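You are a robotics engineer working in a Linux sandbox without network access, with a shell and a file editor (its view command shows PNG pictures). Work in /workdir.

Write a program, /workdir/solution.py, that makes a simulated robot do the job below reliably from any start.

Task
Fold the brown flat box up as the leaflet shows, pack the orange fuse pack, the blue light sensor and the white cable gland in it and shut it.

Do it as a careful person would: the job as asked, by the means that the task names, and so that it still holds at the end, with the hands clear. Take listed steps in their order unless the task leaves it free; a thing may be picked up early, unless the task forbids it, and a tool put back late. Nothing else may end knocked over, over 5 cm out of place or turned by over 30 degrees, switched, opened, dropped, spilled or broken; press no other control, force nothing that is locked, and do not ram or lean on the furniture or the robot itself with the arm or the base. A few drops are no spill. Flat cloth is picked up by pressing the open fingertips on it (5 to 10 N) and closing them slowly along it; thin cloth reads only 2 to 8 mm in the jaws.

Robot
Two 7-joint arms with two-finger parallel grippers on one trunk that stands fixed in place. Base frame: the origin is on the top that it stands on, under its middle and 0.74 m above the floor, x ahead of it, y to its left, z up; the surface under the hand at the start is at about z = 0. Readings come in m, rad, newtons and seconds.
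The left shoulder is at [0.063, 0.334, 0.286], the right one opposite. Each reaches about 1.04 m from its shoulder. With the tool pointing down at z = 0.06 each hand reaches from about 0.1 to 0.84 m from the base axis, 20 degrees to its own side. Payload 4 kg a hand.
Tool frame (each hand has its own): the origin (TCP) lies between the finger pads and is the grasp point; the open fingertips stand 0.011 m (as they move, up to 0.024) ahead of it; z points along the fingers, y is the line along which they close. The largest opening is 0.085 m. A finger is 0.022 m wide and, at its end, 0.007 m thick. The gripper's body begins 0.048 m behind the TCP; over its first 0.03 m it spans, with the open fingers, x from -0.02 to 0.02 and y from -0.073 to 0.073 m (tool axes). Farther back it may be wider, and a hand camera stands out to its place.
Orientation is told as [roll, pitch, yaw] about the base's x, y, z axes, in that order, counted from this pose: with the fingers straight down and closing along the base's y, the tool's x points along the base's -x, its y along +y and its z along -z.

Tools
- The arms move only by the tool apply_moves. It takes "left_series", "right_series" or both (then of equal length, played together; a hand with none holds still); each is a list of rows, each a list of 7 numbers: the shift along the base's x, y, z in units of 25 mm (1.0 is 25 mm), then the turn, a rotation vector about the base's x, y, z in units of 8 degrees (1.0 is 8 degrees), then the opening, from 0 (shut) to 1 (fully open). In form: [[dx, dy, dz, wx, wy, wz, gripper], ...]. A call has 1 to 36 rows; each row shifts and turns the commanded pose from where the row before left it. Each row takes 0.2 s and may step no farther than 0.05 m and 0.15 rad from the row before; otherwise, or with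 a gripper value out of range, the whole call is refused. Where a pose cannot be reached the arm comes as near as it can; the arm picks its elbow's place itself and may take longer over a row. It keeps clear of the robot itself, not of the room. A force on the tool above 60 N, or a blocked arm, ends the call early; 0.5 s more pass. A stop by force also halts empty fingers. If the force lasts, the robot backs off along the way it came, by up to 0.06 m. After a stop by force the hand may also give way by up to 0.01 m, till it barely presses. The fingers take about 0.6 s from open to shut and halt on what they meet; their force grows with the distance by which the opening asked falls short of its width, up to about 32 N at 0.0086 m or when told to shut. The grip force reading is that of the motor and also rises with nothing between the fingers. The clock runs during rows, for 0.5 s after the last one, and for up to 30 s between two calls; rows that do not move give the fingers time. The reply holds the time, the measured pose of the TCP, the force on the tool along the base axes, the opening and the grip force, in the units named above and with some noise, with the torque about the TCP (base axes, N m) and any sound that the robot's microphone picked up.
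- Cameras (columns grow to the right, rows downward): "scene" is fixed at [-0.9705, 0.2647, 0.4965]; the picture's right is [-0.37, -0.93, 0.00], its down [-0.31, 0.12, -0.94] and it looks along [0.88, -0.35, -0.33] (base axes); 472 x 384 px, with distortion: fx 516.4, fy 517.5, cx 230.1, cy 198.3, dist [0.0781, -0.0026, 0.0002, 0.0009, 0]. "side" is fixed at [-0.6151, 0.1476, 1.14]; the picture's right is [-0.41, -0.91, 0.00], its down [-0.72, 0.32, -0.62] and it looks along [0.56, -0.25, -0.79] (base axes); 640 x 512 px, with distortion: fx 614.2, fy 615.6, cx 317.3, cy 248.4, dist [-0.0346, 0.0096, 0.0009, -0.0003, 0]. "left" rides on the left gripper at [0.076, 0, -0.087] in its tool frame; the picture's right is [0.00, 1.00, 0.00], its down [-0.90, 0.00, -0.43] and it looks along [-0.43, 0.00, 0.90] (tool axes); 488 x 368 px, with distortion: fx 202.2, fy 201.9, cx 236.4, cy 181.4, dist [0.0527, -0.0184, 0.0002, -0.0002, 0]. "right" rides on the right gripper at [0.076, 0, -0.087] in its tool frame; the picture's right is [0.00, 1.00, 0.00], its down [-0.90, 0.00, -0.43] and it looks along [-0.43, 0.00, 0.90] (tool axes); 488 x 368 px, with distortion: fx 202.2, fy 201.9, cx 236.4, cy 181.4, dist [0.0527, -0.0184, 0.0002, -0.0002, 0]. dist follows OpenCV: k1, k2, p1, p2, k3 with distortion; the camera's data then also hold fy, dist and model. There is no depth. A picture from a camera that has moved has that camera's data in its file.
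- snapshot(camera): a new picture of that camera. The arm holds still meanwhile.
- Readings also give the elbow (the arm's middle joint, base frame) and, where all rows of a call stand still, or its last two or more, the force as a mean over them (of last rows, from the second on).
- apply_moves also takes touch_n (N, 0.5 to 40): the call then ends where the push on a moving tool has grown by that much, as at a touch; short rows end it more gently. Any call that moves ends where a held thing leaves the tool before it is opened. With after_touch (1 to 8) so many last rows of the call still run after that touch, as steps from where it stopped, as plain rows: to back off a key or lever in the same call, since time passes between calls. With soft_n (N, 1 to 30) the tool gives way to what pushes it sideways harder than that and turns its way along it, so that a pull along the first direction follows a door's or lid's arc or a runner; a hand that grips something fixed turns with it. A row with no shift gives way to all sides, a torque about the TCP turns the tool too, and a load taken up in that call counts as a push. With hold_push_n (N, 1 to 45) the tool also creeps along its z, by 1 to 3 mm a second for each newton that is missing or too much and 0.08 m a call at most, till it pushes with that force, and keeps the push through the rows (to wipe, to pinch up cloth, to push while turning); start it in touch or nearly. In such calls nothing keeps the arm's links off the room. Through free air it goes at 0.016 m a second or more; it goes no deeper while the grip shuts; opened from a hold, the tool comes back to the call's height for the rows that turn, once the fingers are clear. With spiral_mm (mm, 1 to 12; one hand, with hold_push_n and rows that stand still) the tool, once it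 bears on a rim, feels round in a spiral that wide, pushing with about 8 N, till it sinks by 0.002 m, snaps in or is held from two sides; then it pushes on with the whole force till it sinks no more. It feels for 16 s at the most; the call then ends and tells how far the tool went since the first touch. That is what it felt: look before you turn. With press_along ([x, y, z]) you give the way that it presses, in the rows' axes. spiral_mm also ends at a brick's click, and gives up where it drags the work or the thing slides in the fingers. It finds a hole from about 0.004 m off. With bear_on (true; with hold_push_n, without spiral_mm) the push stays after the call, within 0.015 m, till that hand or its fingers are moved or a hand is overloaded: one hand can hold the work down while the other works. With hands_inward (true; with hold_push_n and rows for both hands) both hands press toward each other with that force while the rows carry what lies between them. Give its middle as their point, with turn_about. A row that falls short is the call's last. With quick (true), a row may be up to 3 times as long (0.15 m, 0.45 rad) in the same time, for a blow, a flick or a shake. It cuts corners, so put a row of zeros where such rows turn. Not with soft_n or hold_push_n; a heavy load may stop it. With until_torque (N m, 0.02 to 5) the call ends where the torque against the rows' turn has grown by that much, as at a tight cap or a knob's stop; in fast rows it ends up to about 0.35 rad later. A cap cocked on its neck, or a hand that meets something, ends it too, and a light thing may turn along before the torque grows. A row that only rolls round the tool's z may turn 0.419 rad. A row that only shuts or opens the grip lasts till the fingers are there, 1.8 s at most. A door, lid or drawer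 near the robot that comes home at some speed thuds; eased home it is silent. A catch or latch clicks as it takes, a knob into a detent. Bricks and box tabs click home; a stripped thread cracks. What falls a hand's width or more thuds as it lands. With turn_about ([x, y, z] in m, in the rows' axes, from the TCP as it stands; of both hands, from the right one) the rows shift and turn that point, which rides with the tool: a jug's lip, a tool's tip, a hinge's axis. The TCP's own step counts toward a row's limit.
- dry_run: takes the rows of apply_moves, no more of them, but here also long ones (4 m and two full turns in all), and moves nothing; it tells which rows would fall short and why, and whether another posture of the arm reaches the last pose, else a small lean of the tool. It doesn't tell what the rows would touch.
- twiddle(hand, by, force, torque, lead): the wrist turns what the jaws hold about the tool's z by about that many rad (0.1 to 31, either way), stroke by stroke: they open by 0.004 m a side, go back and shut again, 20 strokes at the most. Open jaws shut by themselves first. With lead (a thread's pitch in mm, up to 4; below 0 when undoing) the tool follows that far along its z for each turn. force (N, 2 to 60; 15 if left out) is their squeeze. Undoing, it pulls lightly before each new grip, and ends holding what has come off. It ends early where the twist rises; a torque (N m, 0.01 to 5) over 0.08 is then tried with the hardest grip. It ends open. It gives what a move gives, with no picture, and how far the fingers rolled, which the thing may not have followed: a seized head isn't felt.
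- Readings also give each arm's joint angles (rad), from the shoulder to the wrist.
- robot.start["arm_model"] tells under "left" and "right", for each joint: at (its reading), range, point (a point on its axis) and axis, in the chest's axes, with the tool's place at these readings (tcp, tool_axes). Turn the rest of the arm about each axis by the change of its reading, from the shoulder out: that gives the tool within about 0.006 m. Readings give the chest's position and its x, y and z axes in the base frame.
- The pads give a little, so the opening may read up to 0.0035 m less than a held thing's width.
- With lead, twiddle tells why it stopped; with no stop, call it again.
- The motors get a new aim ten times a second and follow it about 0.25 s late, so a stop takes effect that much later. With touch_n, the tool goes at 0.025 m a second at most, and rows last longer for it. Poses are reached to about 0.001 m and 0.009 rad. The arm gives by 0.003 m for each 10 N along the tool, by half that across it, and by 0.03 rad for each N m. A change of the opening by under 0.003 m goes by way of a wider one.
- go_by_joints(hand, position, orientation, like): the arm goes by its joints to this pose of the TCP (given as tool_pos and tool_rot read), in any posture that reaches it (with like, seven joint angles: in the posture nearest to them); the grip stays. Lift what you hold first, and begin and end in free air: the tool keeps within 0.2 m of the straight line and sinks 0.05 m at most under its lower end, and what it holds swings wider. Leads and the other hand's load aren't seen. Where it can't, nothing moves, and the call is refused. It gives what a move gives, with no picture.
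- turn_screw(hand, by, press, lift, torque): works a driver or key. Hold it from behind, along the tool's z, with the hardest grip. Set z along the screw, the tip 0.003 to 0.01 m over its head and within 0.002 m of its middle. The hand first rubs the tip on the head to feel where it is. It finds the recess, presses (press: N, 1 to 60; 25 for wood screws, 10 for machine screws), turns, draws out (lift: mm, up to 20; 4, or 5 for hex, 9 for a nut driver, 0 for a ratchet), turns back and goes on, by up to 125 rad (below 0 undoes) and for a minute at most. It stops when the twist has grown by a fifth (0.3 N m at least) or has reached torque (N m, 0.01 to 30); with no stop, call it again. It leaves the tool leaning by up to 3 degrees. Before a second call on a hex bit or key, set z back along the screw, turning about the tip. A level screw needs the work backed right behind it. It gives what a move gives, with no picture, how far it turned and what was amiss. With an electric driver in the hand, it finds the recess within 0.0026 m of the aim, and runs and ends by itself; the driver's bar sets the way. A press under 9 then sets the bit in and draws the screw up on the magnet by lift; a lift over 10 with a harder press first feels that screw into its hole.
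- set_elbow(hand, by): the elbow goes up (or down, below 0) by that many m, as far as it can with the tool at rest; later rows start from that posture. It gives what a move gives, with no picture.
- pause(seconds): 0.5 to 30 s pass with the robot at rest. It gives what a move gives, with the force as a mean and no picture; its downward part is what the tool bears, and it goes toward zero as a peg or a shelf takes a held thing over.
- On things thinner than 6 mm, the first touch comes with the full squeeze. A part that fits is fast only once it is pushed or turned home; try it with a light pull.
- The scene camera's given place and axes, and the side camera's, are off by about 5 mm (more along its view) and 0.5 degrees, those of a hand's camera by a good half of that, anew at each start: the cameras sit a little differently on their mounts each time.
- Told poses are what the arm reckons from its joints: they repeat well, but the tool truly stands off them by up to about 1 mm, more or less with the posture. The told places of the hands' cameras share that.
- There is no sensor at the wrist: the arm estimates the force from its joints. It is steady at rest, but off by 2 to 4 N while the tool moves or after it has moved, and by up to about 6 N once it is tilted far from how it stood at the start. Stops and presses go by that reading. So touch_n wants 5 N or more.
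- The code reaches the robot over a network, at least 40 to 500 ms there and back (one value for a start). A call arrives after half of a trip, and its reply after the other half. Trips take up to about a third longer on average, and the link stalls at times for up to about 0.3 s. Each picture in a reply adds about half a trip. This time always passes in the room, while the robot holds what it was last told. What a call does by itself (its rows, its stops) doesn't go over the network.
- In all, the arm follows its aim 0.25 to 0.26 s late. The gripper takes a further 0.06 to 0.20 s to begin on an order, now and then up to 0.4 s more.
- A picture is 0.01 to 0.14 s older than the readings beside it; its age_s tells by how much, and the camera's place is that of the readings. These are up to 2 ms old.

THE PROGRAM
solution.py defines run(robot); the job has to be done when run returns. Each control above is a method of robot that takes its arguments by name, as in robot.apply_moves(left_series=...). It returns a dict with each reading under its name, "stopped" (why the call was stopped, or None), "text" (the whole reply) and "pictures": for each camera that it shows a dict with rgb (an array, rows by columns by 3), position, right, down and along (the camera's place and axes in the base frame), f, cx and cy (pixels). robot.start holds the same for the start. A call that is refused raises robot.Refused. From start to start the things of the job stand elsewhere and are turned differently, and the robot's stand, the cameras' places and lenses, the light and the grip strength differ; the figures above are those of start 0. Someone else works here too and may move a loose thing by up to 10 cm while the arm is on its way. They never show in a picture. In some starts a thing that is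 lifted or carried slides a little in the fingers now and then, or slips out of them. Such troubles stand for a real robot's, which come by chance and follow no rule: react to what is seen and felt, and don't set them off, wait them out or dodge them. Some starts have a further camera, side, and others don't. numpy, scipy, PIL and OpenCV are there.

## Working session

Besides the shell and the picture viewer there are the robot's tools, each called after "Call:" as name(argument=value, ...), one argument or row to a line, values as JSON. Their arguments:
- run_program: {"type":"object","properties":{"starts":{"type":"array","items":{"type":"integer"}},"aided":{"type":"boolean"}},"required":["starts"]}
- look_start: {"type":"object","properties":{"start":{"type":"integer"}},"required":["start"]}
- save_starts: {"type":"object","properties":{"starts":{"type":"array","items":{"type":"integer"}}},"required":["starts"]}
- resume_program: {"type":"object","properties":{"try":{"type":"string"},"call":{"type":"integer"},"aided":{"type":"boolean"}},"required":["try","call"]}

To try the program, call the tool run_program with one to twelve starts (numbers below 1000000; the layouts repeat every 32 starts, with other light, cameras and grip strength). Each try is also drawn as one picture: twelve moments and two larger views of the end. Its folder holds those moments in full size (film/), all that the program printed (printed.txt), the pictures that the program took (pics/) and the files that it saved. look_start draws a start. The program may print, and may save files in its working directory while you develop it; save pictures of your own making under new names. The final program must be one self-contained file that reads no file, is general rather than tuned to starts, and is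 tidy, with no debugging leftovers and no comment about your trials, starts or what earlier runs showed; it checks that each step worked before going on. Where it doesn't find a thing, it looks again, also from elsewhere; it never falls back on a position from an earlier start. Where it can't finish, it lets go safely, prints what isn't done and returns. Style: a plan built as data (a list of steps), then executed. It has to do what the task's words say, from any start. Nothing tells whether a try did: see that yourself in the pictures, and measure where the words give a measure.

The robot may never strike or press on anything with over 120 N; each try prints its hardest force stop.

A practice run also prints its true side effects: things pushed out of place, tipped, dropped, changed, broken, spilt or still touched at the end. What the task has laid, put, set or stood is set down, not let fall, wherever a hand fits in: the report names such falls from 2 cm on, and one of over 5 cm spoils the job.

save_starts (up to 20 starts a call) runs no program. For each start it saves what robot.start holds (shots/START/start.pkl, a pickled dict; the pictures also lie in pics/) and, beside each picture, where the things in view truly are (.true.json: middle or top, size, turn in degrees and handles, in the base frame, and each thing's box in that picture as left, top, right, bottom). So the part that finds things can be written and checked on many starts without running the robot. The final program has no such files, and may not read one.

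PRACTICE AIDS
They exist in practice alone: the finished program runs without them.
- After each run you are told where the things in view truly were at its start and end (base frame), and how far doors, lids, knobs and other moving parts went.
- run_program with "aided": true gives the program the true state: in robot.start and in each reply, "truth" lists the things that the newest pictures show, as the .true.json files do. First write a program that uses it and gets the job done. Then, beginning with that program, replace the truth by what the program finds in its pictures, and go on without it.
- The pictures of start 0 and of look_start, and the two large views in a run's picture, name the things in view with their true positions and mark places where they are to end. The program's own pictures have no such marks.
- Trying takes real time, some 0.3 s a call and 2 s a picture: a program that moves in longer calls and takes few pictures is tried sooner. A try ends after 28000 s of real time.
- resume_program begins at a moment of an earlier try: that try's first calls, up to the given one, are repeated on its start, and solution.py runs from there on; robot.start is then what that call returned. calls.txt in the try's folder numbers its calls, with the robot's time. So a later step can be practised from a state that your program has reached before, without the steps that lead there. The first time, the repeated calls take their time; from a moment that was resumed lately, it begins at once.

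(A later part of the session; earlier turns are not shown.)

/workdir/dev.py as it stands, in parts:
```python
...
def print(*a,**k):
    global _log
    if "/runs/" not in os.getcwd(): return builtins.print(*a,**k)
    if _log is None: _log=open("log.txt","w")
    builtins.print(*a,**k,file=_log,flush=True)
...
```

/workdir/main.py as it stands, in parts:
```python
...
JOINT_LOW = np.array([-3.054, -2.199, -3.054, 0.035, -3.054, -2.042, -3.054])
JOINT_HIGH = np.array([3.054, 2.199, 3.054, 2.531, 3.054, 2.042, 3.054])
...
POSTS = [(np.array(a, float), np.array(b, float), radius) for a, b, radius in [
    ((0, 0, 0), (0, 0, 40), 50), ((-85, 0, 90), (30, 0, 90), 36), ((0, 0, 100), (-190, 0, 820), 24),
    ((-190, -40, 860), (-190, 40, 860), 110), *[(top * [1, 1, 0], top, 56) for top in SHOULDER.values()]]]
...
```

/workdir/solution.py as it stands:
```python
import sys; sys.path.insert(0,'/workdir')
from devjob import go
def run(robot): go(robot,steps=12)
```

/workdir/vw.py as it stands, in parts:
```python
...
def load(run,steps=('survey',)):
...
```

Call:
run_program(
  starts=[182,43,174,181,69,72,63,171],
  aided=true,
)

```text
start 182: the program ran to its end; ended at 789 s after 385 calls; force stops 0; side effects: none; picture: runs/078_start182/film.png
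truly, at the start (base frame, m): brown flat box middle [0.212, -0.179, 0.002], turned -179.0 degrees; orange fuse pack middle [0.196, 0.08, 0.009], turned -15.0 degrees; brown flat box inside top [0.212, -0.181, 0.003], turned -179.0 degrees; blue light sensor middle [0.245, 0.247, 0.009], turned -128.0 degrees; white cable gland middle [0.145, 0.188, 0.01], turned 135.0 degrees; brown flat box left side middle [0.334, -0.178, 0.002], turned to 0.0 degrees (shut 90.0, open 0.0); brown flat box left back ear middle [0.335, -0.284, 0.002], turned to 0.0 degrees (shut 90.0, open 0.0); brown flat box left front ear middle [0.333, -0.07, 0.002], turned to -0.0 degrees (shut 90.0, open 0.0); brown flat box left lid wing middle [0.326, -0.39, 0.002], turned to 0.0 degrees (shut 90.0, open 0.0); brown flat box back wall middle [0.213, -0.286, 0.002], turned to -0.0 degrees (shut 90.0, open 0.0); brown flat box front wall middle [0.211, -0.072, 0.002], turned to -0.0 degrees (shut 90.0, open 0.0); brown flat box wall top middle [0.21, -0.043, 0.002], turned to -0.0 degrees (shut 90.0, open 0.0); brown flat box inner wall middle [0.21, -0.014, 0.002], turned to -0.0 degrees (shut 90.0, open 0.0); brown flat box lid middle [0.215, -0.388, 0.002], turned to 0.0 degrees (shut 90.0, open 0.0)
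truly, at the end (base frame, m): brown flat box middle [0.227, 0.012, 0.002], turned -179.0 degrees; orange fuse pack middle [0.28, 0.353, 0.009], turned -16.0 degrees; brown flat box inside top [0.227, 0.01, 0.003], turned -179.0 degrees; blue light sensor middle [0.278, -0.579, 0.009], turned -129.0 degrees; white cable gland middle [0.197, -0.636, 0.01], turned 136.0 degrees; brown flat box lid flap middle [0.234, -0.281, 0.021], turned to 68.8 degrees (shut 90.0, open 0.0); brown flat box right lid wing middle [0.142, -0.203, 0.021], turned to 97.3 degrees (shut 90.0, open 0.0); brown flat box lid middle [0.232, -0.197, 0.002], turned to 0.0 degrees (shut 90.0, open 0.0); brown flat box left lid wing middle [0.321, -0.199, 0.021], turned to 97.5 degrees (shut 90.0, open 0.0); brown flat box back wall middle [0.23, -0.095, 0.002], turned to -0.0 degrees (shut 90.0, open 0.0); brown flat box right back ear middle [0.161, -0.07, 0.027], turned to 86.0 degrees (shut 90.0, open 0.0); brown flat box left back ear middle [0.297, -0.064, 0.027], turned to 90.8 degrees (shut 90.0, open 0.0); brown flat box right side middle [0.131, 0.01, 0.027], turned to 90.2 degrees (shut 90.0, open 0.0); brown flat box left side middle [0.324, 0.014, 0.027], turned to 90.1 degrees (shut 90.0, open 0.0); brown flat box wall top middle [0.226, 0.09, 0.052], turned to 92.8 degrees (shut 90.0, open 0.0); brown flat box inner wall middle [0.226, 0.087, 0.027], turned to 86.4 degrees (shut 90.0, open 0.0)
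truly, parts that move: brown flat box left side turns from 90 (shut) to 0 (open) degrees: 0 at the start, 0 to 152.5 on the way, 90.1 at the end; brown flat box left back ear turns from 90 (shut) to 0 (open) degrees: 0 at the start, -42.8 to 156.3 on the way, 90.8 at the end; brown flat box left front ear turns from 90 (shut) to 0 (open) degrees: -0 at the start, -42.5 to 147.5 on the way, 89.6 at the end; brown flat box left lid wing turns from 90 (shut) to 0 (open) degrees: 0 at the start, 0 to 166.5 on the way, 97.5 at the end; brown flat box back wall turns from 90 (shut) to 0 (open) degrees: -0 at the start, -0.2 to 0.7 on the way, -0 at the end; brown flat box front wall turns from 90 (shut) to 0 (open) degrees: -0 at the start, -0.1 to 90.8 on the way, 89.5 at the end; brown flat box wall top turns from 90 (shut) to 0 (open) degrees: -0 at the start, -0 to 98.1 on the way, 92.8 at the end; brown flat box inner wall turns from 90 (shut) to 0 (open) degrees: -0 at the start, -0 to 110.1 on the way, 86.4 at the end

start 43: the program ran to its end; ended at 859 s after 375 calls; force stops 0; side effects: none; picture: runs/078_start43/film.png
truly, at the start (base frame, m): brown flat box middle [0.241, -0.388, 0.002], turned 28.0 degrees; orange fuse pack middle [0.442, -0.701, 0.009], turned 169.0 degrees; brown flat box inside top [0.241, -0.387, 0.003], turned 28.0 degrees; blue light sensor middle [0.419, -0.588, 0.009], turned 55.0 degrees; white cable gland middle [0.499, -0.381, 0.01], turned -6.0 degrees; leaflet middle [0.363, -0.03, 0.133], turned -25.0 degrees; brown flat box inner wall middle [0.318, -0.534, 0.002], turned to -0.0 degrees (shut 90.0, open 0.0); brown flat box right front ear middle [0.399, -0.427, 0.002], turned to -0.0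 degrees (shut 90.0, open 0.0); brown flat box wall top middle [0.304, -0.509, 0.002], turned to -0.0 degrees (shut 90.0, open 0.0); brown flat box right lid wing middle [0.242, -0.148, 0.002], turned to 0.0 degrees (shut 90.0, open 0.0); brown flat box front wall middle [0.291, -0.483, 0.002], turned to -0.0 degrees (shut 90.0, open 0.0); brown flat box right back ear middle [0.3, -0.237, 0.002], turned to 0.0 degrees (shut 90.0, open 0.0); brown flat box right side middle [0.35, -0.332, 0.002], turned to 0.0 degrees (shut 90.0, open 0.0); brown flat box left front ear middle [0.183, -0.54, 0.002], turned to -0.0 degrees (shut 90.0, open 0.0); brown flat box lid middle [0.144, -0.203, 0.002], turned to 0.0 degrees (shut 90.0, open 0.0); brown flat box lid flap middle [0.099, -0.116, 0.002], turned to 0.0 degrees (shut 90.0, open 0.0)
truly, at the end (base frame, m): brown flat box middle [0.498, -0.496, 0.002], turned 64.0 degrees; orange fuse pack middle [0.442, -0.701, 0.009], turned 169.0 degrees; brown flat box inside top [0.496, -0.496, 0.003], turned 64.0 degrees; blue light sensor middle [0.651, -0.282, 0.009], turned 57.0 degrees; white cable gland middle [0.67, -0.184, 0.01], turned -8.0 degrees; brown flat box lid flap middle [0.234, -0.367, 0.021], turned to 67.3 degrees (shut 90.0, open 0.0); brown flat box left lid wing middle [0.268, -0.483, 0.021], turned to 97.1 degrees (shut 90.0, open 0.0); brown flat box lid middle [0.31, -0.404, 0.002], turned to 0.0 degrees (shut 90.0, open 0.0); brown flat box back wall middle [0.402, -0.449, 0.002], turned to -0.0 degrees (shut 90.0, open 0.0); brown flat box right lid wing middle [0.347, -0.322, 0.021], turned to 97.5 degrees (shut 90.0, open 0.0); brown flat box left back ear middle [0.398, -0.523, 0.027], turned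 to 91.6 degrees (shut 90.0, open 0.0); brown flat box right back ear middle [0.456, -0.399, 0.028], turned to 85.5 degrees (shut 90.0, open 0.0); brown flat box left side middle [0.455, -0.583, 0.027], turned to 90.1 degrees (shut 90.0, open 0.0); brown flat box right side middle [0.541, -0.41, 0.027], turned to 89.1 degrees (shut 90.0, open 0.0); brown flat box wall top middle [0.568, -0.531, 0.053], turned to 87.3 degrees (shut 90.0, open 0.0); brown flat box inner wall middle [0.565, -0.529, 0.028], turned to 91.8 degrees (shut 90.0, open 0.0)
truly, parts that move: brown flat box inner wall turns from 90 (shut) to 0 (open) degrees: -0 at the start, -0 to 110 on the way, 91.8 at the end; brown flat box right front ear turns from 90 (shut) to 0 (open) degrees: -0 at the start, -21.2 to 145.7 on the way, 89.6 at the end; brown flat box wall top turns from 90 (shut) to 0 (open) degrees: -0 at the start, -0 to 98.1 on the way, 87.3 at the end; brown flat box right lid wing turns from 90 (shut) to 0 (open) degrees: 0 at the start, 0 to 166 on the way, 97.5 at the end; brown flat box front wall turns from 90 (shut) to 0 (open) degrees: -0 at the start, -0.1 to 90.8 on the way, 89.4 at the end; brown flat box right back ear turns from 90 (shut) to 0 (open) degrees: 0 at the start, -21.4 to 146.5 on the way, 85.5 at the end; brown flat box right side turns from 90 (shut) to 0 (open) degrees: 0 at the start, 0 to 145.7 on the way, 89.1 at the end; brown flat box left front ear turns from 90 (shut) to 0 (open) degrees: -0 at the start, -33 to 149.5 on the way, 89.6 at the end

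start 174: the program ran to its end; ended at 774 s after 368 calls; force stops 0; side effects: none; picture: runs/078_start174/film.png
truly, at the start (base frame, m): brown flat box middle [0.325, -0.393, 0.002], turned 43.0 degrees; orange fuse pack middle [0.55, -0.579, 0.009], turned 122.0 degrees; brown flat box inside top [0.324, -0.392, 0.003], turned 43.0 degrees; blue light sensor middle [0.468, -0.624, 0.009], turned -83.0 degrees; white cable gland middle [0.588, -0.413, 0.01], turned -51.0 degrees; leaflet middle [0.51, -0.116, 0.133], turned -39.0 degrees; brown flat box inner wall middle [0.436, -0.514, 0.002], turned to -0.0 degrees (shut 90.0, open 0.0); brown flat box wall top middle [0.417, -0.493, 0.002], turned to -0.0 degrees (shut 90.0, open 0.0); brown flat box front wall middle [0.398, -0.472, 0.002], turned to -0.0 degrees (shut 90.0, open 0.0); brown flat box left front ear middle [0.308, -0.555, 0.002], turned to -0.0 degrees (shut 90.0, open 0.0); brown flat box right front ear middle [0.487, -0.389, 0.002], turned to -0.0 degrees (shut 90.0, open 0.0); brown flat box left side middle [0.235, -0.476, 0.002], turned to 0.0 degrees (shut 90.0, open 0.0); brown flat box right side middle [0.414, -0.31, 0.002], turned to 0.0 degrees (shut 90.0, open 0.0); brown flat box back wall middle [0.252, -0.314, 0.002], turned to -0.0 degrees (shut 90.0, open 0.0); brown flat box left back ear middle [0.163, -0.398, 0.002], turned to 0.0 degrees (shut 90.0, open 0.0); brown flat box right back ear middle [0.342, -0.232, 0.002], turned to 0.0 degrees (shut 90.0, open 0.0)
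truly, at the end (base frame, m): brown flat box middle [0.613, -0.438, 0.002], turned 82.0 degrees; orange fuse pack middle [0.504, -0.636, 0.009], turned 122.0 degrees; brown flat box inside top [0.611, -0.438, 0.003], turned 82.0 degrees; blue light sensor middle [0.483, -0.745, 0.009], turned -83.0 degrees; white cable gland middle [0.402, -0.657, 0.01], turned -54.0 degrees; brown flat box lid flap middle [0.322, -0.396, 0.021], turned to 67.0 degrees (shut 90.0, open 0.0); brown flat box left lid wing middle [0.39, -0.496, 0.021], turned to 98.1 degrees (shut 90.0, open 0.0); brown flat box lid middle [0.406, -0.408, 0.002], turned to 0.0 degrees (shut 90.0, open 0.0); brown flat box back wall middle [0.507, -0.423, 0.002], turned to -0.0 degrees (shut 90.0, open 0.0); brown flat box right lid wing middle [0.415, -0.319, 0.021], turned to 96.3 degrees (shut 90.0, open 0.0); brown flat box left back ear middle [0.526, -0.494, 0.027], turned to 89.5 degrees (shut 90.0, open 0.0); brown flat box right back ear middle [0.542, -0.359, 0.027], turned to 83.6 degrees (shut 90.0, open 0.0); brown flat box left side middle [0.599, -0.534, 0.027], turned to 89.1 degrees (shut 90.0, open 0.0); brown flat box right side middle [0.627, -0.342, 0.027], turned to 89.1 degrees (shut 90.0, open 0.0); brown flat box wall top middle [0.691, -0.449, 0.053], turned to 88.3 degrees (shut 90.0, open 0.0); brown flat box inner wall middle [0.687, -0.449, 0.028], turned to 90.9 degrees (shut 90.0, open 0.0)
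truly, parts that move: brown flat box inner wall turns from 90 (shut) to 0 (open) degrees: -0 at the start, -0 to 109.8 on the way, 90.9 at the end; brown flat box wall top turns from 90 (shut) to 0 (open) degrees: -0 at the start, -0 to 98.5 on the way, 88.3 at the end; brown flat box front wall turns from 90 (shut) to 0 (open) degrees: -0 at the start, -0 to 90.8 on the way, 89.4 at the end; brown flat box left front ear turns from 90 (shut) to 0 (open) degrees: -0 at the start, -36.9 to 144.4 on the way, 89.6 at the end; brown flat box right front ear turns from 90 (shut) to 0 (open) degrees: -0 at the start, -25.6 to 148.6 on the way, 89.6 at the end; brown flat box left side turns from 90 (shut) to 0 (open) degrees: 0 at the start, 0 to 150.9 on the way, 89.1 at the end; brown flat box right side turns from 90 (shut) to 0 (open) degrees: 0 at the start, 0 to 147.4 on the way, 89.1 at the end; brown flat box back wall turns from 90 (shut) to 0 (open) degrees: -0 at the start, -0.1 to 0.5 on the way, -0 at the end

start 181: the program ran to its end; ended at 753 s after 365 calls; force stops 0; side effects: none; picture: runs/078_start181/film.png
truly, at the start (base frame, m): brown flat box middle [0.184, -0.015, 0.002], turned -177.0 degrees; orange fuse pack middle [0.264, 0.251, 0.009], turned -97.0 degrees; brown flat box inside top [0.184, -0.017, 0.003], turned -177.0 degrees; blue light sensor middle [0.311, 0.338, 0.009], turned -70.0 degrees; white cable gland middle [0.159, 0.192, 0.01], turned 142.0 degrees; brown flat box left side middle [0.306, -0.008, 0.002], turned to 0.0 degrees (shut 90.0, open 0.0); brown flat box left front ear middle [0.299, 0.1, 0.002], turned to -0.0 degrees (shut 90.0, open 0.0); brown flat box left back ear middle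 [0.312, -0.114, 0.002], turned to 0.0 degrees (shut 90.0, open 0.0); brown flat box front wall middle [0.177, 0.092, 0.002], turned to -0.0 degrees (shut 90.0, open 0.0); brown flat box wall top middle [0.176, 0.121, 0.002], turned to -0.0 degrees (shut 90.0, open 0.0); brown flat box inner wall middle [0.174, 0.149, 0.002], turned to -0.0 degrees (shut 90.0, open 0.0); brown flat box back wall middle [0.19, -0.122, 0.002], turned to -0.0 degrees (shut 90.0, open 0.0); brown flat box left lid wing middle [0.308, -0.22, 0.002], turned to 0.0 degrees (shut 90.0, open 0.0); brown flat box right side middle [0.062, -0.022, 0.002], turned to 0.0 degrees (shut 90.0, open 0.0); brown flat box lid middle [0.196, -0.224, 0.002], turned to 0.0 degrees (shut 90.0, open 0.0); brown flat box right front ear middle [0.056, 0.085, 0.002], turned to -0.0 degrees (shut 90.0, open 0.0)
truly, at the end (base frame, m): brown flat box middle [0.258, 0.096, 0.002], turned 179.0 degrees; orange fuse pack middle [0.214, 0.35, 0.009], turned -97.0 degrees; brown flat box inside top [0.258, 0.095, 0.003], turned 179.0 degrees; blue light sensor middle [0.311, 0.338, 0.009], turned -70.0 degrees; white cable gland middle [0.212, 0.436, 0.01], turned 134.0 degrees; brown flat box lid flap middle [0.253, -0.196, 0.021], turned to 70.0 degrees (shut 90.0, open 0.0); brown flat box right lid wing middle [0.165, -0.114, 0.021], turned to 97.9 degrees (shut 90.0, open 0.0); brown flat box lid middle [0.254, -0.113, 0.002], turned to 0.1 degrees (shut 90.0, open 0.0); brown flat box left lid wing middle [0.344, -0.118, 0.021], turned to 96.4 degrees (shut 90.0, open 0.0); brown flat box back wall middle [0.256, -0.011, 0.002], turned to -0.1 degrees (shut 90.0, open 0.0); brown flat box right back ear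 middle [0.189, 0.02, 0.027], turned to 90.4 degrees (shut 90.0, open 0.0); brown flat box left back ear middle [0.325, 0.014, 0.027], turned to 84.9 degrees (shut 90.0, open 0.0); brown flat box right side middle [0.162, 0.098, 0.027], turned to 89.4 degrees (shut 90.0, open 0.0); brown flat box left side middle [0.355, 0.094, 0.027], turned to 89.5 degrees (shut 90.0, open 0.0); brown flat box wall top middle [0.26, 0.175, 0.053], turned to 90.8 degrees (shut 90.0, open 0.0); brown flat box inner wall middle [0.26, 0.171, 0.027], turned to 88.4 degrees (shut 90.0, open 0.0)
truly, parts that move: brown flat box left side turns from 90 (shut) to 0 (open) degrees: 0 at the start, 0 to 150.6 on the way, 89.5 at the end; brown flat box left front ear turns from 90 (shut) to 0 (open) degrees: -0 at the start, -35.5 to 149.5 on the way, 89.6 at the end; brown flat box left back ear turns from 90 (shut) to 0 (open) degrees: 0 at the start, -35.9 to 146.8 on the way, 84.9 at the end; brown flat box front wall turns from 90 (shut) to 0 (open) degrees: -0 at the start, -0.1 to 90.8 on the way, 89.4 at the end; brown flat box wall top turns from 90 (shut) to 0 (open) degrees: -0 at the start, -0 to 98.4 on the way, 90.8 at the end; brown flat box inner wall turns from 90 (shut) to 0 (open) degrees: -0 at the start, -0 to 108.7 on the way, 88.4 at the end; brown flat box back wall turns from 90 (shut) to 0 (open) degrees: -0 at the start, -0.2 to 0.3 on the way, -0.1 at the end; brown flat box left lid wing turns from 90 (shut) to 0 (open) degrees: 0 at the start, 0 to 164.7 on the way, 96.4 at the end

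start 69: the program ran to its end; ended at 1168 s after 547 calls; force stops 0; side effects: none; picture: runs/078_start69/film.png
truly, at the start (base frame, m): brown flat box middle [0.01, 0.155, 0.002], turned 8.0 degrees; orange fuse pack middle [0.175, -0.063, 0.009], turned -150.0 degrees; brown flat box inside top [0.01, 0.156, 0.003], turned 8.0 degrees; blue light sensor middle [0.013, -0.137, 0.009], turned -140.0 degrees; white cable gland middle [0.098, -0.168, 0.01], turned -98.0 degrees; leaflet middle [0.328, 0.309, 0.133], turned -89.0 degrees; brown flat box right front ear middle [0.146, 0.065, 0.002], turned to -0.0 degrees (shut 90.0, open 0.0); brown flat box right side middle [0.131, 0.171, 0.002], turned to 0.0 degrees (shut 90.0, open 0.0); brown flat box right back ear middle [0.116, 0.277, 0.002], turned to 0.0 degrees (shut 90.0, open 0.0)
truly, at the end (base frame, m): brown flat box middle [0.415, -0.295, 0.002], turned 33.0 degrees; orange fuse pack middle [0.038, 0.141, 0.009], turned 30.0 degrees; brown flat box inside top [0.414, -0.294, 0.003], turned 33.0 degrees; blue light sensor middle [0.121, 0.195, 0.009], turned -134.0 degrees; white cable gland middle [-0.077, 0.202, 0.01], turned -98.0 degrees; brown flat box lid flap middle [0.253, -0.05, 0.021], turned to 68.1 degrees (shut 90.0, open 0.0); brown flat box right lid wing middle [0.373, -0.069, 0.021], turned to 97.4 degrees (shut 90.0, open 0.0); brown flat box lid middle [0.3, -0.12, 0.002], turned to 0.1 degrees (shut 90.0, open 0.0); brown flat box right back ear middle [0.427, -0.19, 0.027], turned to 84.2 degrees (shut 90.0, open 0.0); brown flat box back wall middle [0.356, -0.206, 0.002], turned to -0.1 degrees (shut 90.0, open 0.0); brown flat box left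 lid wing middle [0.223, -0.167, 0.021], turned to 96.6 degrees (shut 90.0, open 0.0); brown flat box left back ear middle [0.313, -0.265, 0.028], turned to 83.4 degrees (shut 90.0, open 0.0); brown flat box right side middle [0.496, -0.242, 0.027], turned to 89.6 degrees (shut 90.0, open 0.0); brown flat box left side middle [0.334, -0.349, 0.027], turned to 89.1 degrees (shut 90.0, open 0.0); brown flat box wall top middle [0.458, -0.361, 0.053], turned to 88.4 degrees (shut 90.0, open 0.0); brown flat box inner wall middle [0.456, -0.358, 0.028], turned to 90.8 degrees (shut 90.0, open 0.0)
truly, parts that move: brown flat box right front ear turns from 90 (shut) to 0 (open) degrees: -0 at the start, -53.6 to 155.2 on the way, 89.6 at the end; brown flat box right side turns from 90 (shut) to 0 (open) degrees: 0 at the start, 0 to 155.7 on the way, 89.6 at the end; brown flat box right back ear turns from 90 (shut) to 0 (open) degrees: 0 at the start, -53.9 to 145.7 on the way, 84.2 at the end; brown flat box wall top turns from 90 (shut) to 0 (open) degrees: -0 at the start, -0 to 98.3 on the way, 88.4 at the end; brown flat box front wall turns from 90 (shut) to 0 (open) degrees: -0 at the start, -0.1 to 90.6 on the way, 89.4 at the end; brown flat box inner wall turns from 90 (shut) to 0 (open) degrees: -0 at the start, -0 to 109.4 on the way, 90.8 at the end; brown flat box left front ear turns from 90 (shut) to 0 (open) degrees: -0 at the start, -28.7 to 152.7 on the way, 89.6 at the end; brown flat box back wall turns from 90 (shut) to 0 (open) degrees: -0 at the start, -0.4 to 0.5 on the way, -0.1 at the end
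fold the sides up: the fingers have slipped off the card's edge
fold the sides up: not yet as it should be

start 72: the program ran to its end; ended at 1052 s after 484 calls; force stops 0; side effects: none; picture: runs/078_start72/film.png
truly, at the start (base frame, m): brown flat box middle [0.162, -0.143, 0.002], turned -178.0 degrees; orange fuse pack middle [0.08, 0.179, 0.009], turned -92.0 degrees; brown flat box inside top [0.162, -0.145, 0.003], turned -178.0 degrees; blue light sensor middle [0.202, 0.117, 0.009], turned 72.0 degrees; white cable gland middle [0.012, 0.103, 0.01], turned 70.0 degrees; brown flat box left back ear middle [0.287, -0.246, 0.002], turned to 0.0 degrees (shut 90.0, open 0.0); brown flat box left side middle [0.284, -0.14, 0.002], turned to -0.0 degrees (shut 90.0, open 0.0); brown flat box left front ear middle [0.281, -0.032, 0.002], turned to -0.0 degrees (shut 90.0, open 0.0); brown flat box left lid wing middle [0.279, -0.352, 0.002], turned to 0.0 degrees (shut 90.0, open 0.0); brown flat box inner wall middle [0.157, 0.022, 0.002], turned to -0.0 degrees (shut 90.0, open 0.0); brown flat box wall top middle [0.158, -0.007, 0.002], turned to -0.0 degrees (shut 90.0, open 0.0); brown flat box front wall middle [0.159, -0.036, 0.002], turned to -0.0 degrees (shut 90.0, open 0.0); brown flat box back wall middle [0.165, -0.25, 0.002], turned to -0.0 degrees (shut 90.0, open 0.0); brown flat box lid middle [0.167, -0.352, 0.002], turned to 0.0 degrees (shut 90.0, open 0.0)
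truly, at the end (base frame, m): brown flat box middle [0.145, 0.101, 0.002], turned -170.0 degrees; orange fuse pack middle [-0.121, 0.302, 0.009], turned -91.0 degrees; brown flat box inside top [0.145, 0.099, 0.003], turned -170.0 degrees; blue light sensor middle [0.228, 0.31, 0.009], turned 72.0 degrees; white cable gland middle [0.207, -0.652, 0.01], turned 1.0 degrees; brown flat box lid flap middle [0.194, -0.188, 0.021], turned to 69.5 degrees (shut 90.0, open 0.0); brown flat box right lid wing middle [0.093, -0.124, 0.021], turned to 98.5 degrees (shut 90.0, open 0.0); brown flat box lid middle [0.18, -0.106, 0.002], turned to 0.1 degrees (shut 90.0, open 0.0); brown flat box left lid wing middle [0.269, -0.094, 0.021], turned to 97.1 degrees (shut 90.0, open 0.0); brown flat box back wall middle [0.163, -0.005, 0.002], turned to -0.1 degrees (shut 90.0, open 0.0); brown flat box right back ear middle [0.091, 0.011, 0.028], turned to 87.2 degrees (shut 90.0, open 0.0); brown flat box left back ear middle [0.225, 0.036, 0.028], turned to 91.9 degrees (shut 90.0, open 0.0); brown flat box right side middle [0.049, 0.084, 0.027], turned to 89.1 degrees (shut 90.0, open 0.0); brown flat box left side middle [0.24, 0.117, 0.027], turned to 89.1 degrees (shut 90.0, open 0.0); brown flat box wall top middle [0.132, 0.178, 0.053], turned to 88.3 degrees (shut 90.0, open 0.0); brown flat box inner wall middle [0.132, 0.174, 0.028], turned to 90.8 degrees (shut 90.0, open 0.0)
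truly, parts that move: brown flat box left back ear turns from 90 (shut) to 0 (open) degrees: 0 at the start, -68.3 to 158.4 on the way, 91.9 at the end; brown flat box left side turns from 90 (shut) to 0 (open) degrees: -0 at the start, -0 to 159.4 on the way, 89.1 at the end; brown flat box left front ear turns from 90 (shut) to 0 (open) degrees: -0 at the start, -68 to 149.5 on the way, 89.6 at the end; brown flat box left lid wing turns from 90 (shut) to 0 (open) degrees: 0 at the start, 0 to 165.5 on the way, 97.1 at the end; brown flat box inner wall turns from 90 (shut) to 0 (open) degrees: -0 at the start, -0 to 106 on the way, 90.8 at the end; brown flat box wall top turns from 90 (shut) to 0 (open) degrees: -0 at the start, -0 to 98.4 on the way, 88.3 at the end; brown flat box front wall turns from 90 (shut) to 0 (open) degrees: -0 at the start, -0 to 90.6 on the way, 89.4 at the end; brown flat box back wall turns from 90 (shut) to 0 (open) degrees: -0 at the start, -1.7 to 0.3 on the way, -0.1 at the end
fold the sides up: stopped in row 20 (left hand): the arm was blocked; the commanded pose is now the measured one
fold the sides up: not yet as it should be
moving the white cable gland: stopped in row 28 (right hand): the held thing left the tool; the commanded pose is now the measured one
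turn the left front ear in: not yet as it should be

start 63: the program ran to its end; ended at 778 s after 383 calls; force stops 0; side effects: none; picture: runs/078_start63/film.png
truly, at the start (base frame, m): brown flat box middle [0.274, -0.14, 0.002], turned 171.0 degrees; orange fuse pack middle [0.137, 0.072, 0.009], turned 93.0 degrees; brown flat box inside top [0.274, -0.142, 0.003], turned 171.0 degrees; blue light sensor middle [0.258, 0.113, 0.009], turned 137.0 degrees; white cable gland middle [0.068, 0.075, 0.01], turned 66.0 degrees; brown flat box left back ear middle [0.379, -0.264, 0.002], turned to 0.0 degrees (shut 90.0, open 0.0); brown flat box left lid wing middle [0.353, -0.367, 0.002], turned to 0.0 degrees (shut 90.0, open 0.0); brown flat box left side middle [0.395, -0.158, 0.002], turned to 0.0 degrees (shut 90.0, open 0.0); brown flat box inner wall middle [0.299, 0.023, 0.002], turned to -0.0 degrees (shut 90.0, open 0.0); brown flat box left front ear middle [0.411, -0.052, 0.002], turned to -0.0 degrees (shut 90.0, open 0.0); brown flat box wall top middle [0.295, -0.005, 0.002], turned to -0.0 degrees (shut 90.0, open 0.0); brown flat box back wall middle [0.258, -0.246, 0.002], turned to -0.0 degrees (shut 90.0, open 0.0); brown flat box lid middle [0.243, -0.347, 0.002], turned to 0.0 degrees (shut 90.0, open 0.0); brown flat box front wall middle [0.29, -0.034, 0.002], turned to -0.0 degrees (shut 90.0, open 0.0); brown flat box lid flap middle [0.228, -0.443, 0.002], turned to 0.0 degrees (shut 90.0, open 0.0); brown flat box right front ear middle [0.17, -0.015, 0.002], turned to -0.0 degrees (shut 90.0, open 0.0)
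truly, at the end (base frame, m): brown flat box middle [0.267, 0.104, 0.002], turned -159.0 degrees; orange fuse pack middle [0.242, 0.431, 0.009], turned 93.0 degrees; brown flat box inside top [0.268, 0.102, 0.003], turned -159.0 degrees; blue light sensor middle [0.325, 0.371, 0.009], turned 136.0 degrees; white cable gland middle [0.068, 0.075, 0.01], turned 66.0 degrees; brown flat box lid flap middle [0.371, -0.17, 0.021], turned to 69.7 degrees (shut 90.0, open 0.0); brown flat box right lid wing middle [0.259, -0.127, 0.021], turned to 98.0 degrees (shut 90.0, open 0.0); brown flat box lid middle [0.342, -0.092, 0.002], turned to 0.2 degrees (shut 90.0, open 0.0); brown flat box left lid wing middle [0.426, -0.063, 0.021], turned to 97.5 degrees (shut 90.0, open 0.0); brown flat box back wall middle [0.305, 0.003, 0.002], turned to -0.2 degrees (shut 90.0, open 0.0); brown flat box right back ear middle [0.231, 0.006, 0.028], turned to 90.3 degrees (shut 90.0, open 0.0); brown flat box left back ear middle [0.359, 0.055, 0.027], turned to 89.9 degrees (shut 90.0, open 0.0); brown flat box right side middle [0.177, 0.069, 0.027], turned to 89.3 degrees (shut 90.0, open 0.0); brown flat box left side middle [0.358, 0.138, 0.027], turned to 89.6 degrees (shut 90.0, open 0.0); brown flat box wall top middle [0.239, 0.177, 0.053], turned to 90.1 degrees (shut 90.0, open 0.0); brown flat box inner wall middle [0.241, 0.173, 0.027], turned to 89.1 degrees (shut 90.0, open 0.0)
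truly, parts that move: brown flat box left back ear turns from 90 (shut) to 0 (open) degrees: 0 at the start, -43.3 to 155.5 on the way, 89.9 at the end; brown flat box left lid wing turns from 90 (shut) to 0 (open) degrees: 0 at the start, 0 to 166.6 on the way, 97.5 at the end; brown flat box left side turns from 90 (shut) to 0 (open) degrees: 0 at the start, 0 to 152.7 on the way, 89.6 at the end; brown flat box inner wall turns from 90 (shut) to 0 (open) degrees: -0 at the start, -0 to 108.9 on the way, 89.1 at the end; brown flat box left front ear turns from 90 (shut) to 0 (open) degrees: -0 at the start, -42.9 to 147.3 on the way, 89.6 at the end; brown flat box wall top turns from 90 (shut) to 0 (open) degrees: -0 at the start, -0 to 98.1 on the way, 90.1 at the end; brown flat box back wall turns from 90 (shut) to 0 (open) degrees: -0 at the start, -0.8 to 0.7 on the way, -0.2 at the end; brown flat box lid turns from 90 (shut) to 0 (open) degrees: 0 at the start, -0.3 to 0.3 on the way, 0.2 at the end
roll the inner wall in and lock its tabs: the inner wall jams
roll the inner wall in and lock its tabs: not yet as it should be

start 171: the program ran to its end; ended at 817 s after 399 calls; force stops 0; side effects: none; picture: runs/078_start171/film.png
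truly, at the start (base frame, m): brown flat box middle [0.241, -0.388, 0.002], turned 28.0 degrees; orange fuse pack middle [0.441, -0.701, 0.009], turned 169.0 degrees; brown flat box inside top [0.24, -0.387, 0.003], turned 28.0 degrees; blue light sensor middle [0.419, -0.588, 0.009], turned 55.0 degrees; white cable gland middle [0.499, -0.382, 0.01], turned -6.0 degrees; leaflet middle [0.363, -0.031, 0.133], turned -25.0 degrees; brown flat box inner wall middle [0.317, -0.534, 0.002], turned to -0.0 degrees (shut 90.0, open 0.0); brown flat box wall top middle [0.304, -0.509, 0.002], turned to -0.0 degrees (shut 90.0, open 0.0); brown flat box right front ear middle [0.399, -0.427, 0.002], turned to -0.0 degrees (shut 90.0, open 0.0); brown flat box front wall middle [0.291, -0.483, 0.002], turned to -0.0 degrees (shut 90.0, open 0.0); brown flat box left front ear middle [0.183, -0.54, 0.002], turned to -0.0 degrees (shut 90.0, open 0.0); brown flat box right back ear middle [0.3, -0.237, 0.002], turned to 0.0 degrees (shut 90.0, open 0.0); brown flat box right lid wing middle [0.242, -0.148, 0.002], turned to 0.0 degrees (shut 90.0, open 0.0); brown flat box right side middle [0.349, -0.332, 0.002], turned to 0.0 degrees (shut 90.0, open 0.0); brown flat box left side middle [0.133, -0.445, 0.002], turned to 0.0 degrees (shut 90.0, open 0.0)
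truly, at the end (base frame, m): brown flat box middle [0.443, -0.562, 0.002], turned 5.0 degrees; orange fuse pack middle [0.648, -0.451, 0.009], turned 168.0 degrees; brown flat box inside top [0.443, -0.56, 0.003], turned 5.0 degrees; blue light sensor middle [0.651, -0.282, 0.009], turned 58.0 degrees; white cable gland middle [0.67, -0.184, 0.01], turned -12.0 degrees; brown flat box lid flap middle [0.415, -0.269, 0.021], turned to 67.6 degrees (shut 90.0, open 0.0); brown flat box right lid wing middle [0.512, -0.341, 0.021], turned to 98.2 degrees (shut 90.0, open 0.0); brown flat box lid middle [0.423, -0.353, 0.002], turned to 0.0 degrees (shut 90.0, open 0.0); brown flat box right back ear middle [0.504, -0.474, 0.027], turned to 82.8 degrees (shut 90.0, open 0.0); brown flat box back wall middle [0.433, -0.455, 0.002], turned to -0.0 degrees (shut 90.0, open 0.0); brown flat box left lid wing middle [0.333, -0.359, 0.021], turned to 95.7 degrees (shut 90.0, open 0.0); brown flat box left back ear middle [0.368, -0.49, 0.027], turned to 90.1 degrees (shut 90.0, open 0.0); leaflet middle [0.363, -0.031, 0.133], turned -25.0 degrees; brown flat box right side middle [0.54, -0.552, 0.027], turned to 89.6 degrees (shut 90.0, open 0.0); brown flat box left side middle [0.347, -0.571, 0.027], turned to 90.2 degrees (shut 90.0, open 0.0); brown flat box wall top middle [0.451, -0.64, 0.052], turned to 93.2 degrees (shut 90.0, open 0.0)
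truly, parts that move: brown flat box inner wall turns from 90 (shut) to 0 (open) degrees: -0 at the start, -0 to 109.4 on the way, 86 at the end; brown flat box wall top turns from 90 (shut) to 0 (open) degrees: -0 at the start, -0 to 98 on the way, 93.2 at the end; brown flat box right front ear turns from 90 (shut) to 0 (open) degrees: -0 at the start, -19.1 to 148.7 on the way, 89.6 at the end; brown flat box front wall turns from 90 (shut) to 0 (open) degrees: -0 at the start, -0.1 to 91.2 on the way, 89.5 at the end; brown flat box left front ear turns from 90 (shut) to 0 (open) degrees: -0 at the start, -30.6 to 147.2 on the way, 89.6 at the end; brown flat box right back ear turns from 90 (shut) to 0 (open) degrees: 0 at the start, -19.4 to 146.2 on the way, 82.8 at the end; brown flat box right lid wing turns from 90 (shut) to 0 (open) degrees: 0 at the start, 0 to 167.8 on the way, 98.2 at the end; brown flat box right side turns from 90 (shut) to 0 (open) degrees: 0 at the start, 0 to 144.9 on the way, 89.6 at the end
```

```bash
cd /workdir && cp main_073.py solution.py; cat seg; ./seg 078_start182 9 40 170; echo; ./seg 078_start69 0 200 150 | grep -n -B9 -A6 "slipped" | cut -c1-200
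```

```text
#!/bin/bash
# seg RUN STEP [maxlines]: log of one step
awk -v k="== $2 " 'index($0,"== ")==1{p=(index($0,k)==1)} p' /workdir/runs/$1/log.txt | grep -v snaps | sed 's/apply //; s/  */ /g; s/\. / /g; s/\.\]/]/g' | cut -c1-${4:-230} | head -${3:-60}
== 9 fold the lid's left wing call 294 t611 wall 986
 bring ease 0.97 box [ 160 168 -180] [('l', 104, 0.15, 'z', [-0.39, 0.23, -0.89], 'x', [0.8, -0.4, -0.5]), ('r', 8, 0.24, 'z', [0.0, 0.42, -0.91], 'x', [-1.0, 0.0, 0.0])]
 #295 t620 go_by l[ 112 -223.5 81.6] w0 F[-0 -0 -1]
 #296 t622 go_by l[ 66.3 174.8 150.2] w0 F[ 1 -1 -2]
 #297 t624 go_by l[ 30 210.9 122.6] w0 F[-1 -0 -1]
 #298 t627 go_by r[-9.9 75.5 90.2] w0 F[-0 2 -0]
 #299 t630 go_by r[-155 215.5 117.4] w0 F[-0 1 -2]
 fit True n129 sh0.88 d0.8 moved [-1.4 0.9 -0.5] err [-1.6 0 -0.3]
 #302 t632 l[ 33.4 209.9 123.1] w0 F[ 0 -2 1] r[-152 216 117.3] w0 F[-1 0 -0]
 #303 t633 l[ 32.7 209.7 77.2] w0 F[ 1 0 -1]
 #304 t636 l[ 33.1 210 21.6] w0 F[-0 1 0]
 #305 t637 l[ 32.9 209.3 7.5] w0 F[-3 1 5]
 #306 t638 l[ 32.8 209.4 7 ] w0 F[ 1 -6 21]
 #307 t640 l[ 33 209.2 6.9] w0 F[ 1 -4 30]
 #308 t640 l[ 33 209.2 7 ] w0 F[ 0 -1 30]
 #309 t642 (lF[ 0 -1 31]) r[-151.9 214.2 72.8] w0 F[ 1 1 -1]
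 #310 t645 (lF[ 1 -1 31]) r[-152.4 215.2 9 ] w0 F[-2 2 -0]
 #311 t646 (lF[ 2 -3 33]) r[-145.7 214.9 2.8] w0 F[-15 3 -2] X=230
 #312 t648 (lF[ 6 -1 30]) r[-145.6 215 2.8] w0 F[-18 2 -1] lw=2 X=228
 #313 t648 (lF[ 5 -1 31]) r[-146.2 214.7 2.9] w0 F[-20 2 -1] X=226 yaw=-180
 #314 t652 (lF[ 6 -3 31]) r[-135.7 214.8 29.4] w0 F[-17 1 6] lw=40
 #315 t655 pause (lF[ 5 -3 31]) (rF[-16 2 5])
 #316 t656 (lF[ 5 -3 31]) r[-155 214.9 32.9] w0 F[ 0 0 -2] lw=18
 #317 t658 (lF[ 6 -3 30]) r[-143.5 215.1 6.5] w0 F[-10 1 0] lw=21
 #318 t663 (lF[ 5 -3 30]) r[-67.6 214.5 13.2] w0 F[-4 1 3] lw=166
 #319 t668 pause (lF[ 5 -2 30])
 #320 t671 (lF[ 6 -2 30]) r[-116.5 215.1 47.8] w0 F[1 1 0] lw=98
 #321 t672 (lF[ 6 -3 30]) r[-131.8 215.2 118.6] w0 F[ 0 2 -1]
 #322 t674 l[ 28.8 209.9 11.6] w0 F[ 1 0 -2] X=228
 #323 t675 l[ 29 209.7 122.6] w0 F[ 0 -0 0]
 hinges {'lw': (99, 97.6)} lead 997
 hinges {'lw': (99, 97.6)} lead 997
 fit True n157 sh0.95 d0.8 moved [-2.9 0.8 0.7] err [-0.5 0.9 0.3]
 check True

115- #124 t281 go_by l[-168.7 -2 113.5] w0 F[ 1 0 -2]
116- fit True n86 sh0.72 d0.5 moved [1.4 2.2 0.2] err [-0.5 -0.7 -0.2]
117- #127 t283 l[-167.5 -0 114.6] w0 F[ 0 -0 -0] r[166.5 -1.6 118.1] w0 F[ 0 -1 2]
118- #128 t284 l[-167.6 -0.3 69.6] w0 F[ 0 -1 0] r[166.7 -1.8 72.9] w0 F[-0 0 1]
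119- #129 t287 l[-167.4 0.4 6 ] w0 F[ 1 -0 -2] r[166.6 -1.6 9.6] w0 F[0 1 1]
120- #130 t289 l[-158.4 0.4 -0 ] w0 F[-18 -1 2] r[158.8 -1.1 1.9] w0 F[20 1 0] X=67
121- #131 t290 l[-158.5 0.4 0.1] w0 F[-25 -1 3] r[158.5 -0.9 2.1] w0 F[27 1 0]
122- #132 t294 l[-147 0.5 32.4] w0 F[-21 4 13] r[146.8 -1 33.9] w0 F[24 2 15] ls=39 rs=40
123- #133 t297 pause ls=82 rs=31 X=54 Y=-197
124:>> fold the sides up: the fingers have slipped off the card's edge
125- #134 t299 r[119.7 -11.5 125.6] w0 F[-0 0 0] ls=46 rs=15 X=84 yaw=-6
126- #135 t302 l[-144.1 3.6 126 ] w0 F[-0 -2 -2]
127- hinges {'ls': (40, 44.4), 'rs': (2, 15.0)} lead 432
128- hinges {'ls': (45, 44.4), 'rs': (9, 15.0)} lead 1919
129- fit True n68 sh0.67 d1.1 moved [16.9 1.3 2.8] err [ 3.4 -1.4 -0.5]
130- bring ease 1.00 box [203 -79 -6] [('l', 67, 0.01, 'z', [0.0, 0.0, -1.0], 'x', [-0.9, -0.5, 0.0])]
```

```bash
cd /workdir && ./seg 078_start72 0 200 230 | grep -B10 -A24 ">> fold the sides up: stopped" | grep -v "snaps" | cut -c1-200
```

```text
 #57 t142 l[158.4 1.2 1 ] w0 F[27 -0 0] r[-157.8 3.2 2.5] w0 F[-28 0 0] ls=4 Y=-109
 #58 t146 l[148.8 0.6 29.2] w0 F[28 -2 4] r[-145.7 3 33.7] w0 F[-21 3 13] ls=43 rs=34
 #59 t149 pause (lF[28 -2 4]) (rF[-21 3 14])
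 #60 t151 l[161.5 -0.6 31.2] w0 F[-0 -0 -0] r[-170.8 3.8 30.1] w0 F[ 2 -0 -1] ls=20 rs=15 X=157 Y=-111
 #61 t153 l[156.5 -0.7 3.2] w0 F[ 8 -0 1] r[-154.9 3.3 2.6] w0 F[-8 1 1] ls=23 X=162
 #62 t158 r[-81.2 1 22.5] w0 F[-17 5 33] ls=143 lfe=-9 lbe=-9
 #63 t164 pause (rF[-10 2 15]) ls=155 lfe=-52 lbe=-52
 #64 t166 r[-113.9 1.1 30.6] w0 F[ 2 0 -0] ls=89 lfe=-24 lbe=-24 X=168
 #65 t168 r[-109.1 2.9 2.2] w0 F[-8 0 -1] ls=95 rs=16 X=161
 #66 t172 l[153.5 -4.3 27.2] w0 F[2 0 1] !! stopped in row 20 (left hand): the arm was blocked; the commanded pose is now the measured one bw=-2 ls=98 rs=27 X=172 Y=-113
>> fold the sides up: stopped in row 20 (left hand): the arm was blocked; the commanded pose is now the measured one
 #67 t174 r[-108.4 -11.4 4.6] w28 F[-3 -0 -1] Y=-118
 #68 t177 r[-103.5 -9.6 126.1] w28 F[ 1 0 -0] bw=0 ls=89 rs=17 X=175 Y=-116
 #69 t180 l[154.7 -1.4 126 ] w0 F[-1 -0 -1]
 hinges {'ls': (86, 88.8), 'rs': (20, 17.0)} lead 3173
 hinges {'ls': (86, 88.8), 'rs': (18, 17.0)} lead 3150
 fit True n83 sh0.59 d0.8 moved [13.2 -5.6 -0 ] err [ 1 -1.8 0.3]
 bring ease 1.00 box [ 208 41 -179] [('l', 67, 0.01, 'z', [0.0, 0.0, -1.0], 'x', [-0.9, -0.5, 0.0])]
 #72 t183 r[-103.5 -9.7 125.5] w0 F[ 1 -0 -0]
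 #73 t185 go_by r[-187.7 5.6 125 ] w0 F[2 0 0]
 #74 t186 go_by l[-12.4 -17.8 239.5] w0 F[-0 -0 -0]
 hinges {'ls': (88, 88.8), 'rs': (20, 17.0)} lead 3809
 hinges {'ls': (88, 88.8), 'rs': (18, 17.0)} lead 3797
 fit True n207 sh0.74 d0.4 moved [-0.2 1.5 0.1] err [ 0.7 -0.3 0.4]
 check False
>> fold the sides up: not yet as it should be
 bring ease 0.81 box [ 206 42 -179] [('r', 6, 0.18, 'z', [0.0, 0.21, -0.98], 'x', [-1.0, 0.0, 0.0]), ('l', 1, 0.09, 'z', [0.0, -0.21, -0.98], 'x', [1.0, 0.0, 0.0])]
 #76 t192 go_by r[-167.6 -1.2 116 ] w0 F[-0 1 0]
 #77 t193 go_by l[166.6 1.2 115.9] w0 F[ 0 -2 0]
 fit True n91 sh0.65 d1.0 moved [ 1.3 -1.4 -0.7] err [ 2.1 -1.7 -0.3]
 #80 t195 l[164.9 0.2 116.2] w0 F[ 1 -0 -1] r[-168.8 2.5 116 ] w0 F[ 0 -0 -0]
 #81 t199 l[156.5 -0.1 3 ] w0 F[ 1 -0 0] r[-146.7 2.2 3.1] w0 F[-0 -0 -1] X=182
 #82 t204 r[-76.2 2 20.5] w0 F[-11 3 21] ls=150 lfe=-30 lbe=-30 X=180
 #83 t210 pause (rF[-8 2 8]) ls=159 lfe=-68 lbe=-68
 #84 t212 r[-117.4 2 32.3] w0 F[ 1 -0 0] ls=94 lfe=-33 lbe=-34 X=182
```

```bash
cd /workdir && ls runs/078_start72 | head -20; sed -n 64,68p runs/078_start72/calls.txt | cut -c1-300; grep -n -m3 "bring" runs/078_start72/log.txt | cut -c1-200; ./seg 078_start72 0 200 230 | grep -B22 -m1 " #57 " | cut -c1-200; python3 - <<'EOF'
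import pickle,numpy as np
from main import *
np.set_printoptions(precision=2,suppress=True,linewidth=200)
V=pickle.load(open('runs/078_start72/views.pkl','rb'))
for v in V:
    if 50<=v['call']<=71:
        r=v['readings']; print(v['call'],v['name'],np.array(r['left_joint angles']),np.array(r['left_tool_pos']),np.array(r['left_elbow']))
print(JOINT_LOW,JOINT_HIGH); print(POSTS)
EOF
```

```text
calls.txt
film
film.png
log.txt
main_copy.py
pics
printed.txt
solution.py
st
views.pkl
64 166.0 s apply_moves
65 167.7 s apply_moves
66 172.3 s apply_moves
67 173.6 s apply_moves
68 176.9 s apply_moves
4:  bring ease 1.00 box [ 212.   17. -180.] [('l', 49, 0.03, 'z', [0.0, 0.0, -1.0], 'x', [-0.9, 0.5, 0.0])]
8:  bring ease 1.00 box [ 212.   17. -180.] [('l', 22, 0.04, 'z', [0.0, 0.0, -1.0], 'x', [-0.0, -1.0, 0.0])]
11:  bring ease 1.00 box [ 212.   17. -180.] [('r', 67, 0.08, 'z', [0.0, 0.0, -1.0], 'x', [-0.9, -0.5, 0.0])]
 fit True n80 sh0.96 d0.7 moved [0.7 0.8 0.2] err [ 0.6 1 -0.3]
 #36 t103 l[ -0.7 13 117.8] w0 F[-0 -0 -1]
 #37 t104 l[-0.3 13.2 73.1] w0 F[ 0 -1 -0]
 #38 t107 l[-0.2 12.6 16.3] w0 F[0 0 0]
 #39 t109 l[-0.1 13.1 2.6] w0 F[-1 -2 5]
 #40 t110 l[-0.1 13.2 2.5] w0 F[ 0 -2 9]
 #41 t110 l[-0.1 13.1 2.5] w0 F[0 0 8]
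 #42 t111 l[-0.1 13.1 2.5] w0 F[ 0 -0 10]
 #43 t114 l[-0.5 -7 2.6] w0 F[ 1 5 10] Y=-111
 #44 t116 l[ -0.2 -9.1 118.2] w0 F[ 0 -0 -1]
 fit True n74 sh0.95 d1.2 moved [ 1.4 2.7 -0.2] err [0.9 0.6 0.4]
 bring ease 0.45 box [ 193 39 -179] [('r', 5, 0.08, 'z', [0.0, 0.0, -1.0], 'x', [-1.0, 0.0, 0.0]), ('l', 1, 0.1, 'z', [0.0, -0.21, -0.98], 'x', [1.0, 0.0, 0.0])]
 #46 t119 go_by r[259.5 66.5 610.2] w0 F[ 2 2 -2]
 #47 t122 go_by r[-43.7 -14.5 621 ] w0 F[ 1 0 -1]
 #48 t124 go_by r[-269.9 237 562.8] w0 F[ 1 1 -0]
 #49 t128 go_by r[-167.2 -2.1 115.1] w0 F[-1 0 -0]
 #50 t133 go_by l[166.2 0.9 116.1] w0 F[-0 -0 -0]
 fit True n97 sh0.68 d0.5 moved [-1.1 -2.8 -0.1] err [-0.2 -2.2 0.3]
 #53 t135 l[167.3 3.2 116.5] w0 F[-0 1 1] r[-166.8 1.8 115.1] w0 F[ 0 -1 -0]
 #54 t136 l[167.6 3 71.3] w0 F[-2 -1 -0] r[-166.2 0.8 69.6] w0 F[ 1 1 -0]
 #55 t139 l[167.3 3.4 8.1] w0 F[ 0 -0 -0] r[-166.5 1.2 6.7] w0 F[-0 -1 1]
 #56 t141 l[158.1 0.5 0.8] w0 F[17 -0 1] r[-158.6 3.1 0.1] w0 F[-15 1 -1]
 #57 t142 l[158.4 1.2 1 ] w0 F[27 -0 0] r[-157.8 3.2 2.5] w0 F[-28 0 0] ls=4 Y=-109
51 right [ 1.68  0.66 -0.01  1.5  -0.03  1.19  1.44] [-0.   -0.12  0.14] [0.04 0.07 0.62]
52 left [ 1.68  0.66 -0.01  1.5  -0.03  1.19  1.44] [-0.   -0.12  0.14] [0.04 0.07 0.62]
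70 left [ 1.52  0.64 -0.05  1.51 -0.12  1.19  1.55] [ 0.02 -0.12  0.15] [0.08 0.08 0.62]
71 right [ 1.52  0.64 -0.05  1.51 -0.12  1.19  1.55] [ 0.02 -0.12  0.15] [0.08 0.08 0.62]
[-3.05 -2.2  -3.05  0.04 -3.05 -2.04 -3.05] [3.05 2.2  3.05 2.53 3.05 2.04 3.05]
[(array([0., 0., 0.]), array([ 0.,  0., 40.]), 50), (array([-85.,   0.,  90.]), array([30.,  0., 90.]), 36), (array([  0.,   0., 100.]), array([-190.,    0.,  820.]), 24), (array([-190.,  -40.,  860.]), array([-190.,   40.,  860.]), 110), (array([ 60., 330.,   0.]), array([ 60. , 330. , 285.8]), 56), (array([  60., -330.,    0.]), array([  60. , -330. ,  285.8]), 56)]
```

```bash
cd /workdir && ./build && python3 unused.py; awk 'length>120' main.py; head -32 main.py; grep -n -i -E "trial run|start [0-9]|earlier run|debug|open\(|pickle|truth" main.py; cp main.py main_079.py; cp main.py solution.py; python3 -c "import solution; print(len(solution.PLAN))"
```

```text
unused def run
"""Folds the flat box, packs the fuse pack, the light sensor and the cable gland into it and shuts it.

Lengths are in mm, angles in degrees, joint angles in rad. A "place" is (x, y, yaw) on the bench.
The box frame has its origin under the middle of the floor, the front wall at -y and the lid at +y.
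The job is the list PLAN at the end of this file.
"""
import itertools
import re
from contextlib import suppress
from functools import cache, partial
from typing import Callable, NamedTuple

import cv2
import numpy as np
from scipy.spatial import cKDTree
from scipy.spatial.distance import cdist
from scipy.spatial.transform import Rotation

X, Y, Z = np.eye(3)
ORIGIN = np.zeros(3)


class Trouble(Exception):
    """A step could not be done as planned."""


class Refusal(Trouble):
    """The robot would not do a call, and nothing has moved."""


# ---------------------------------------------------------------- geometry

17
```

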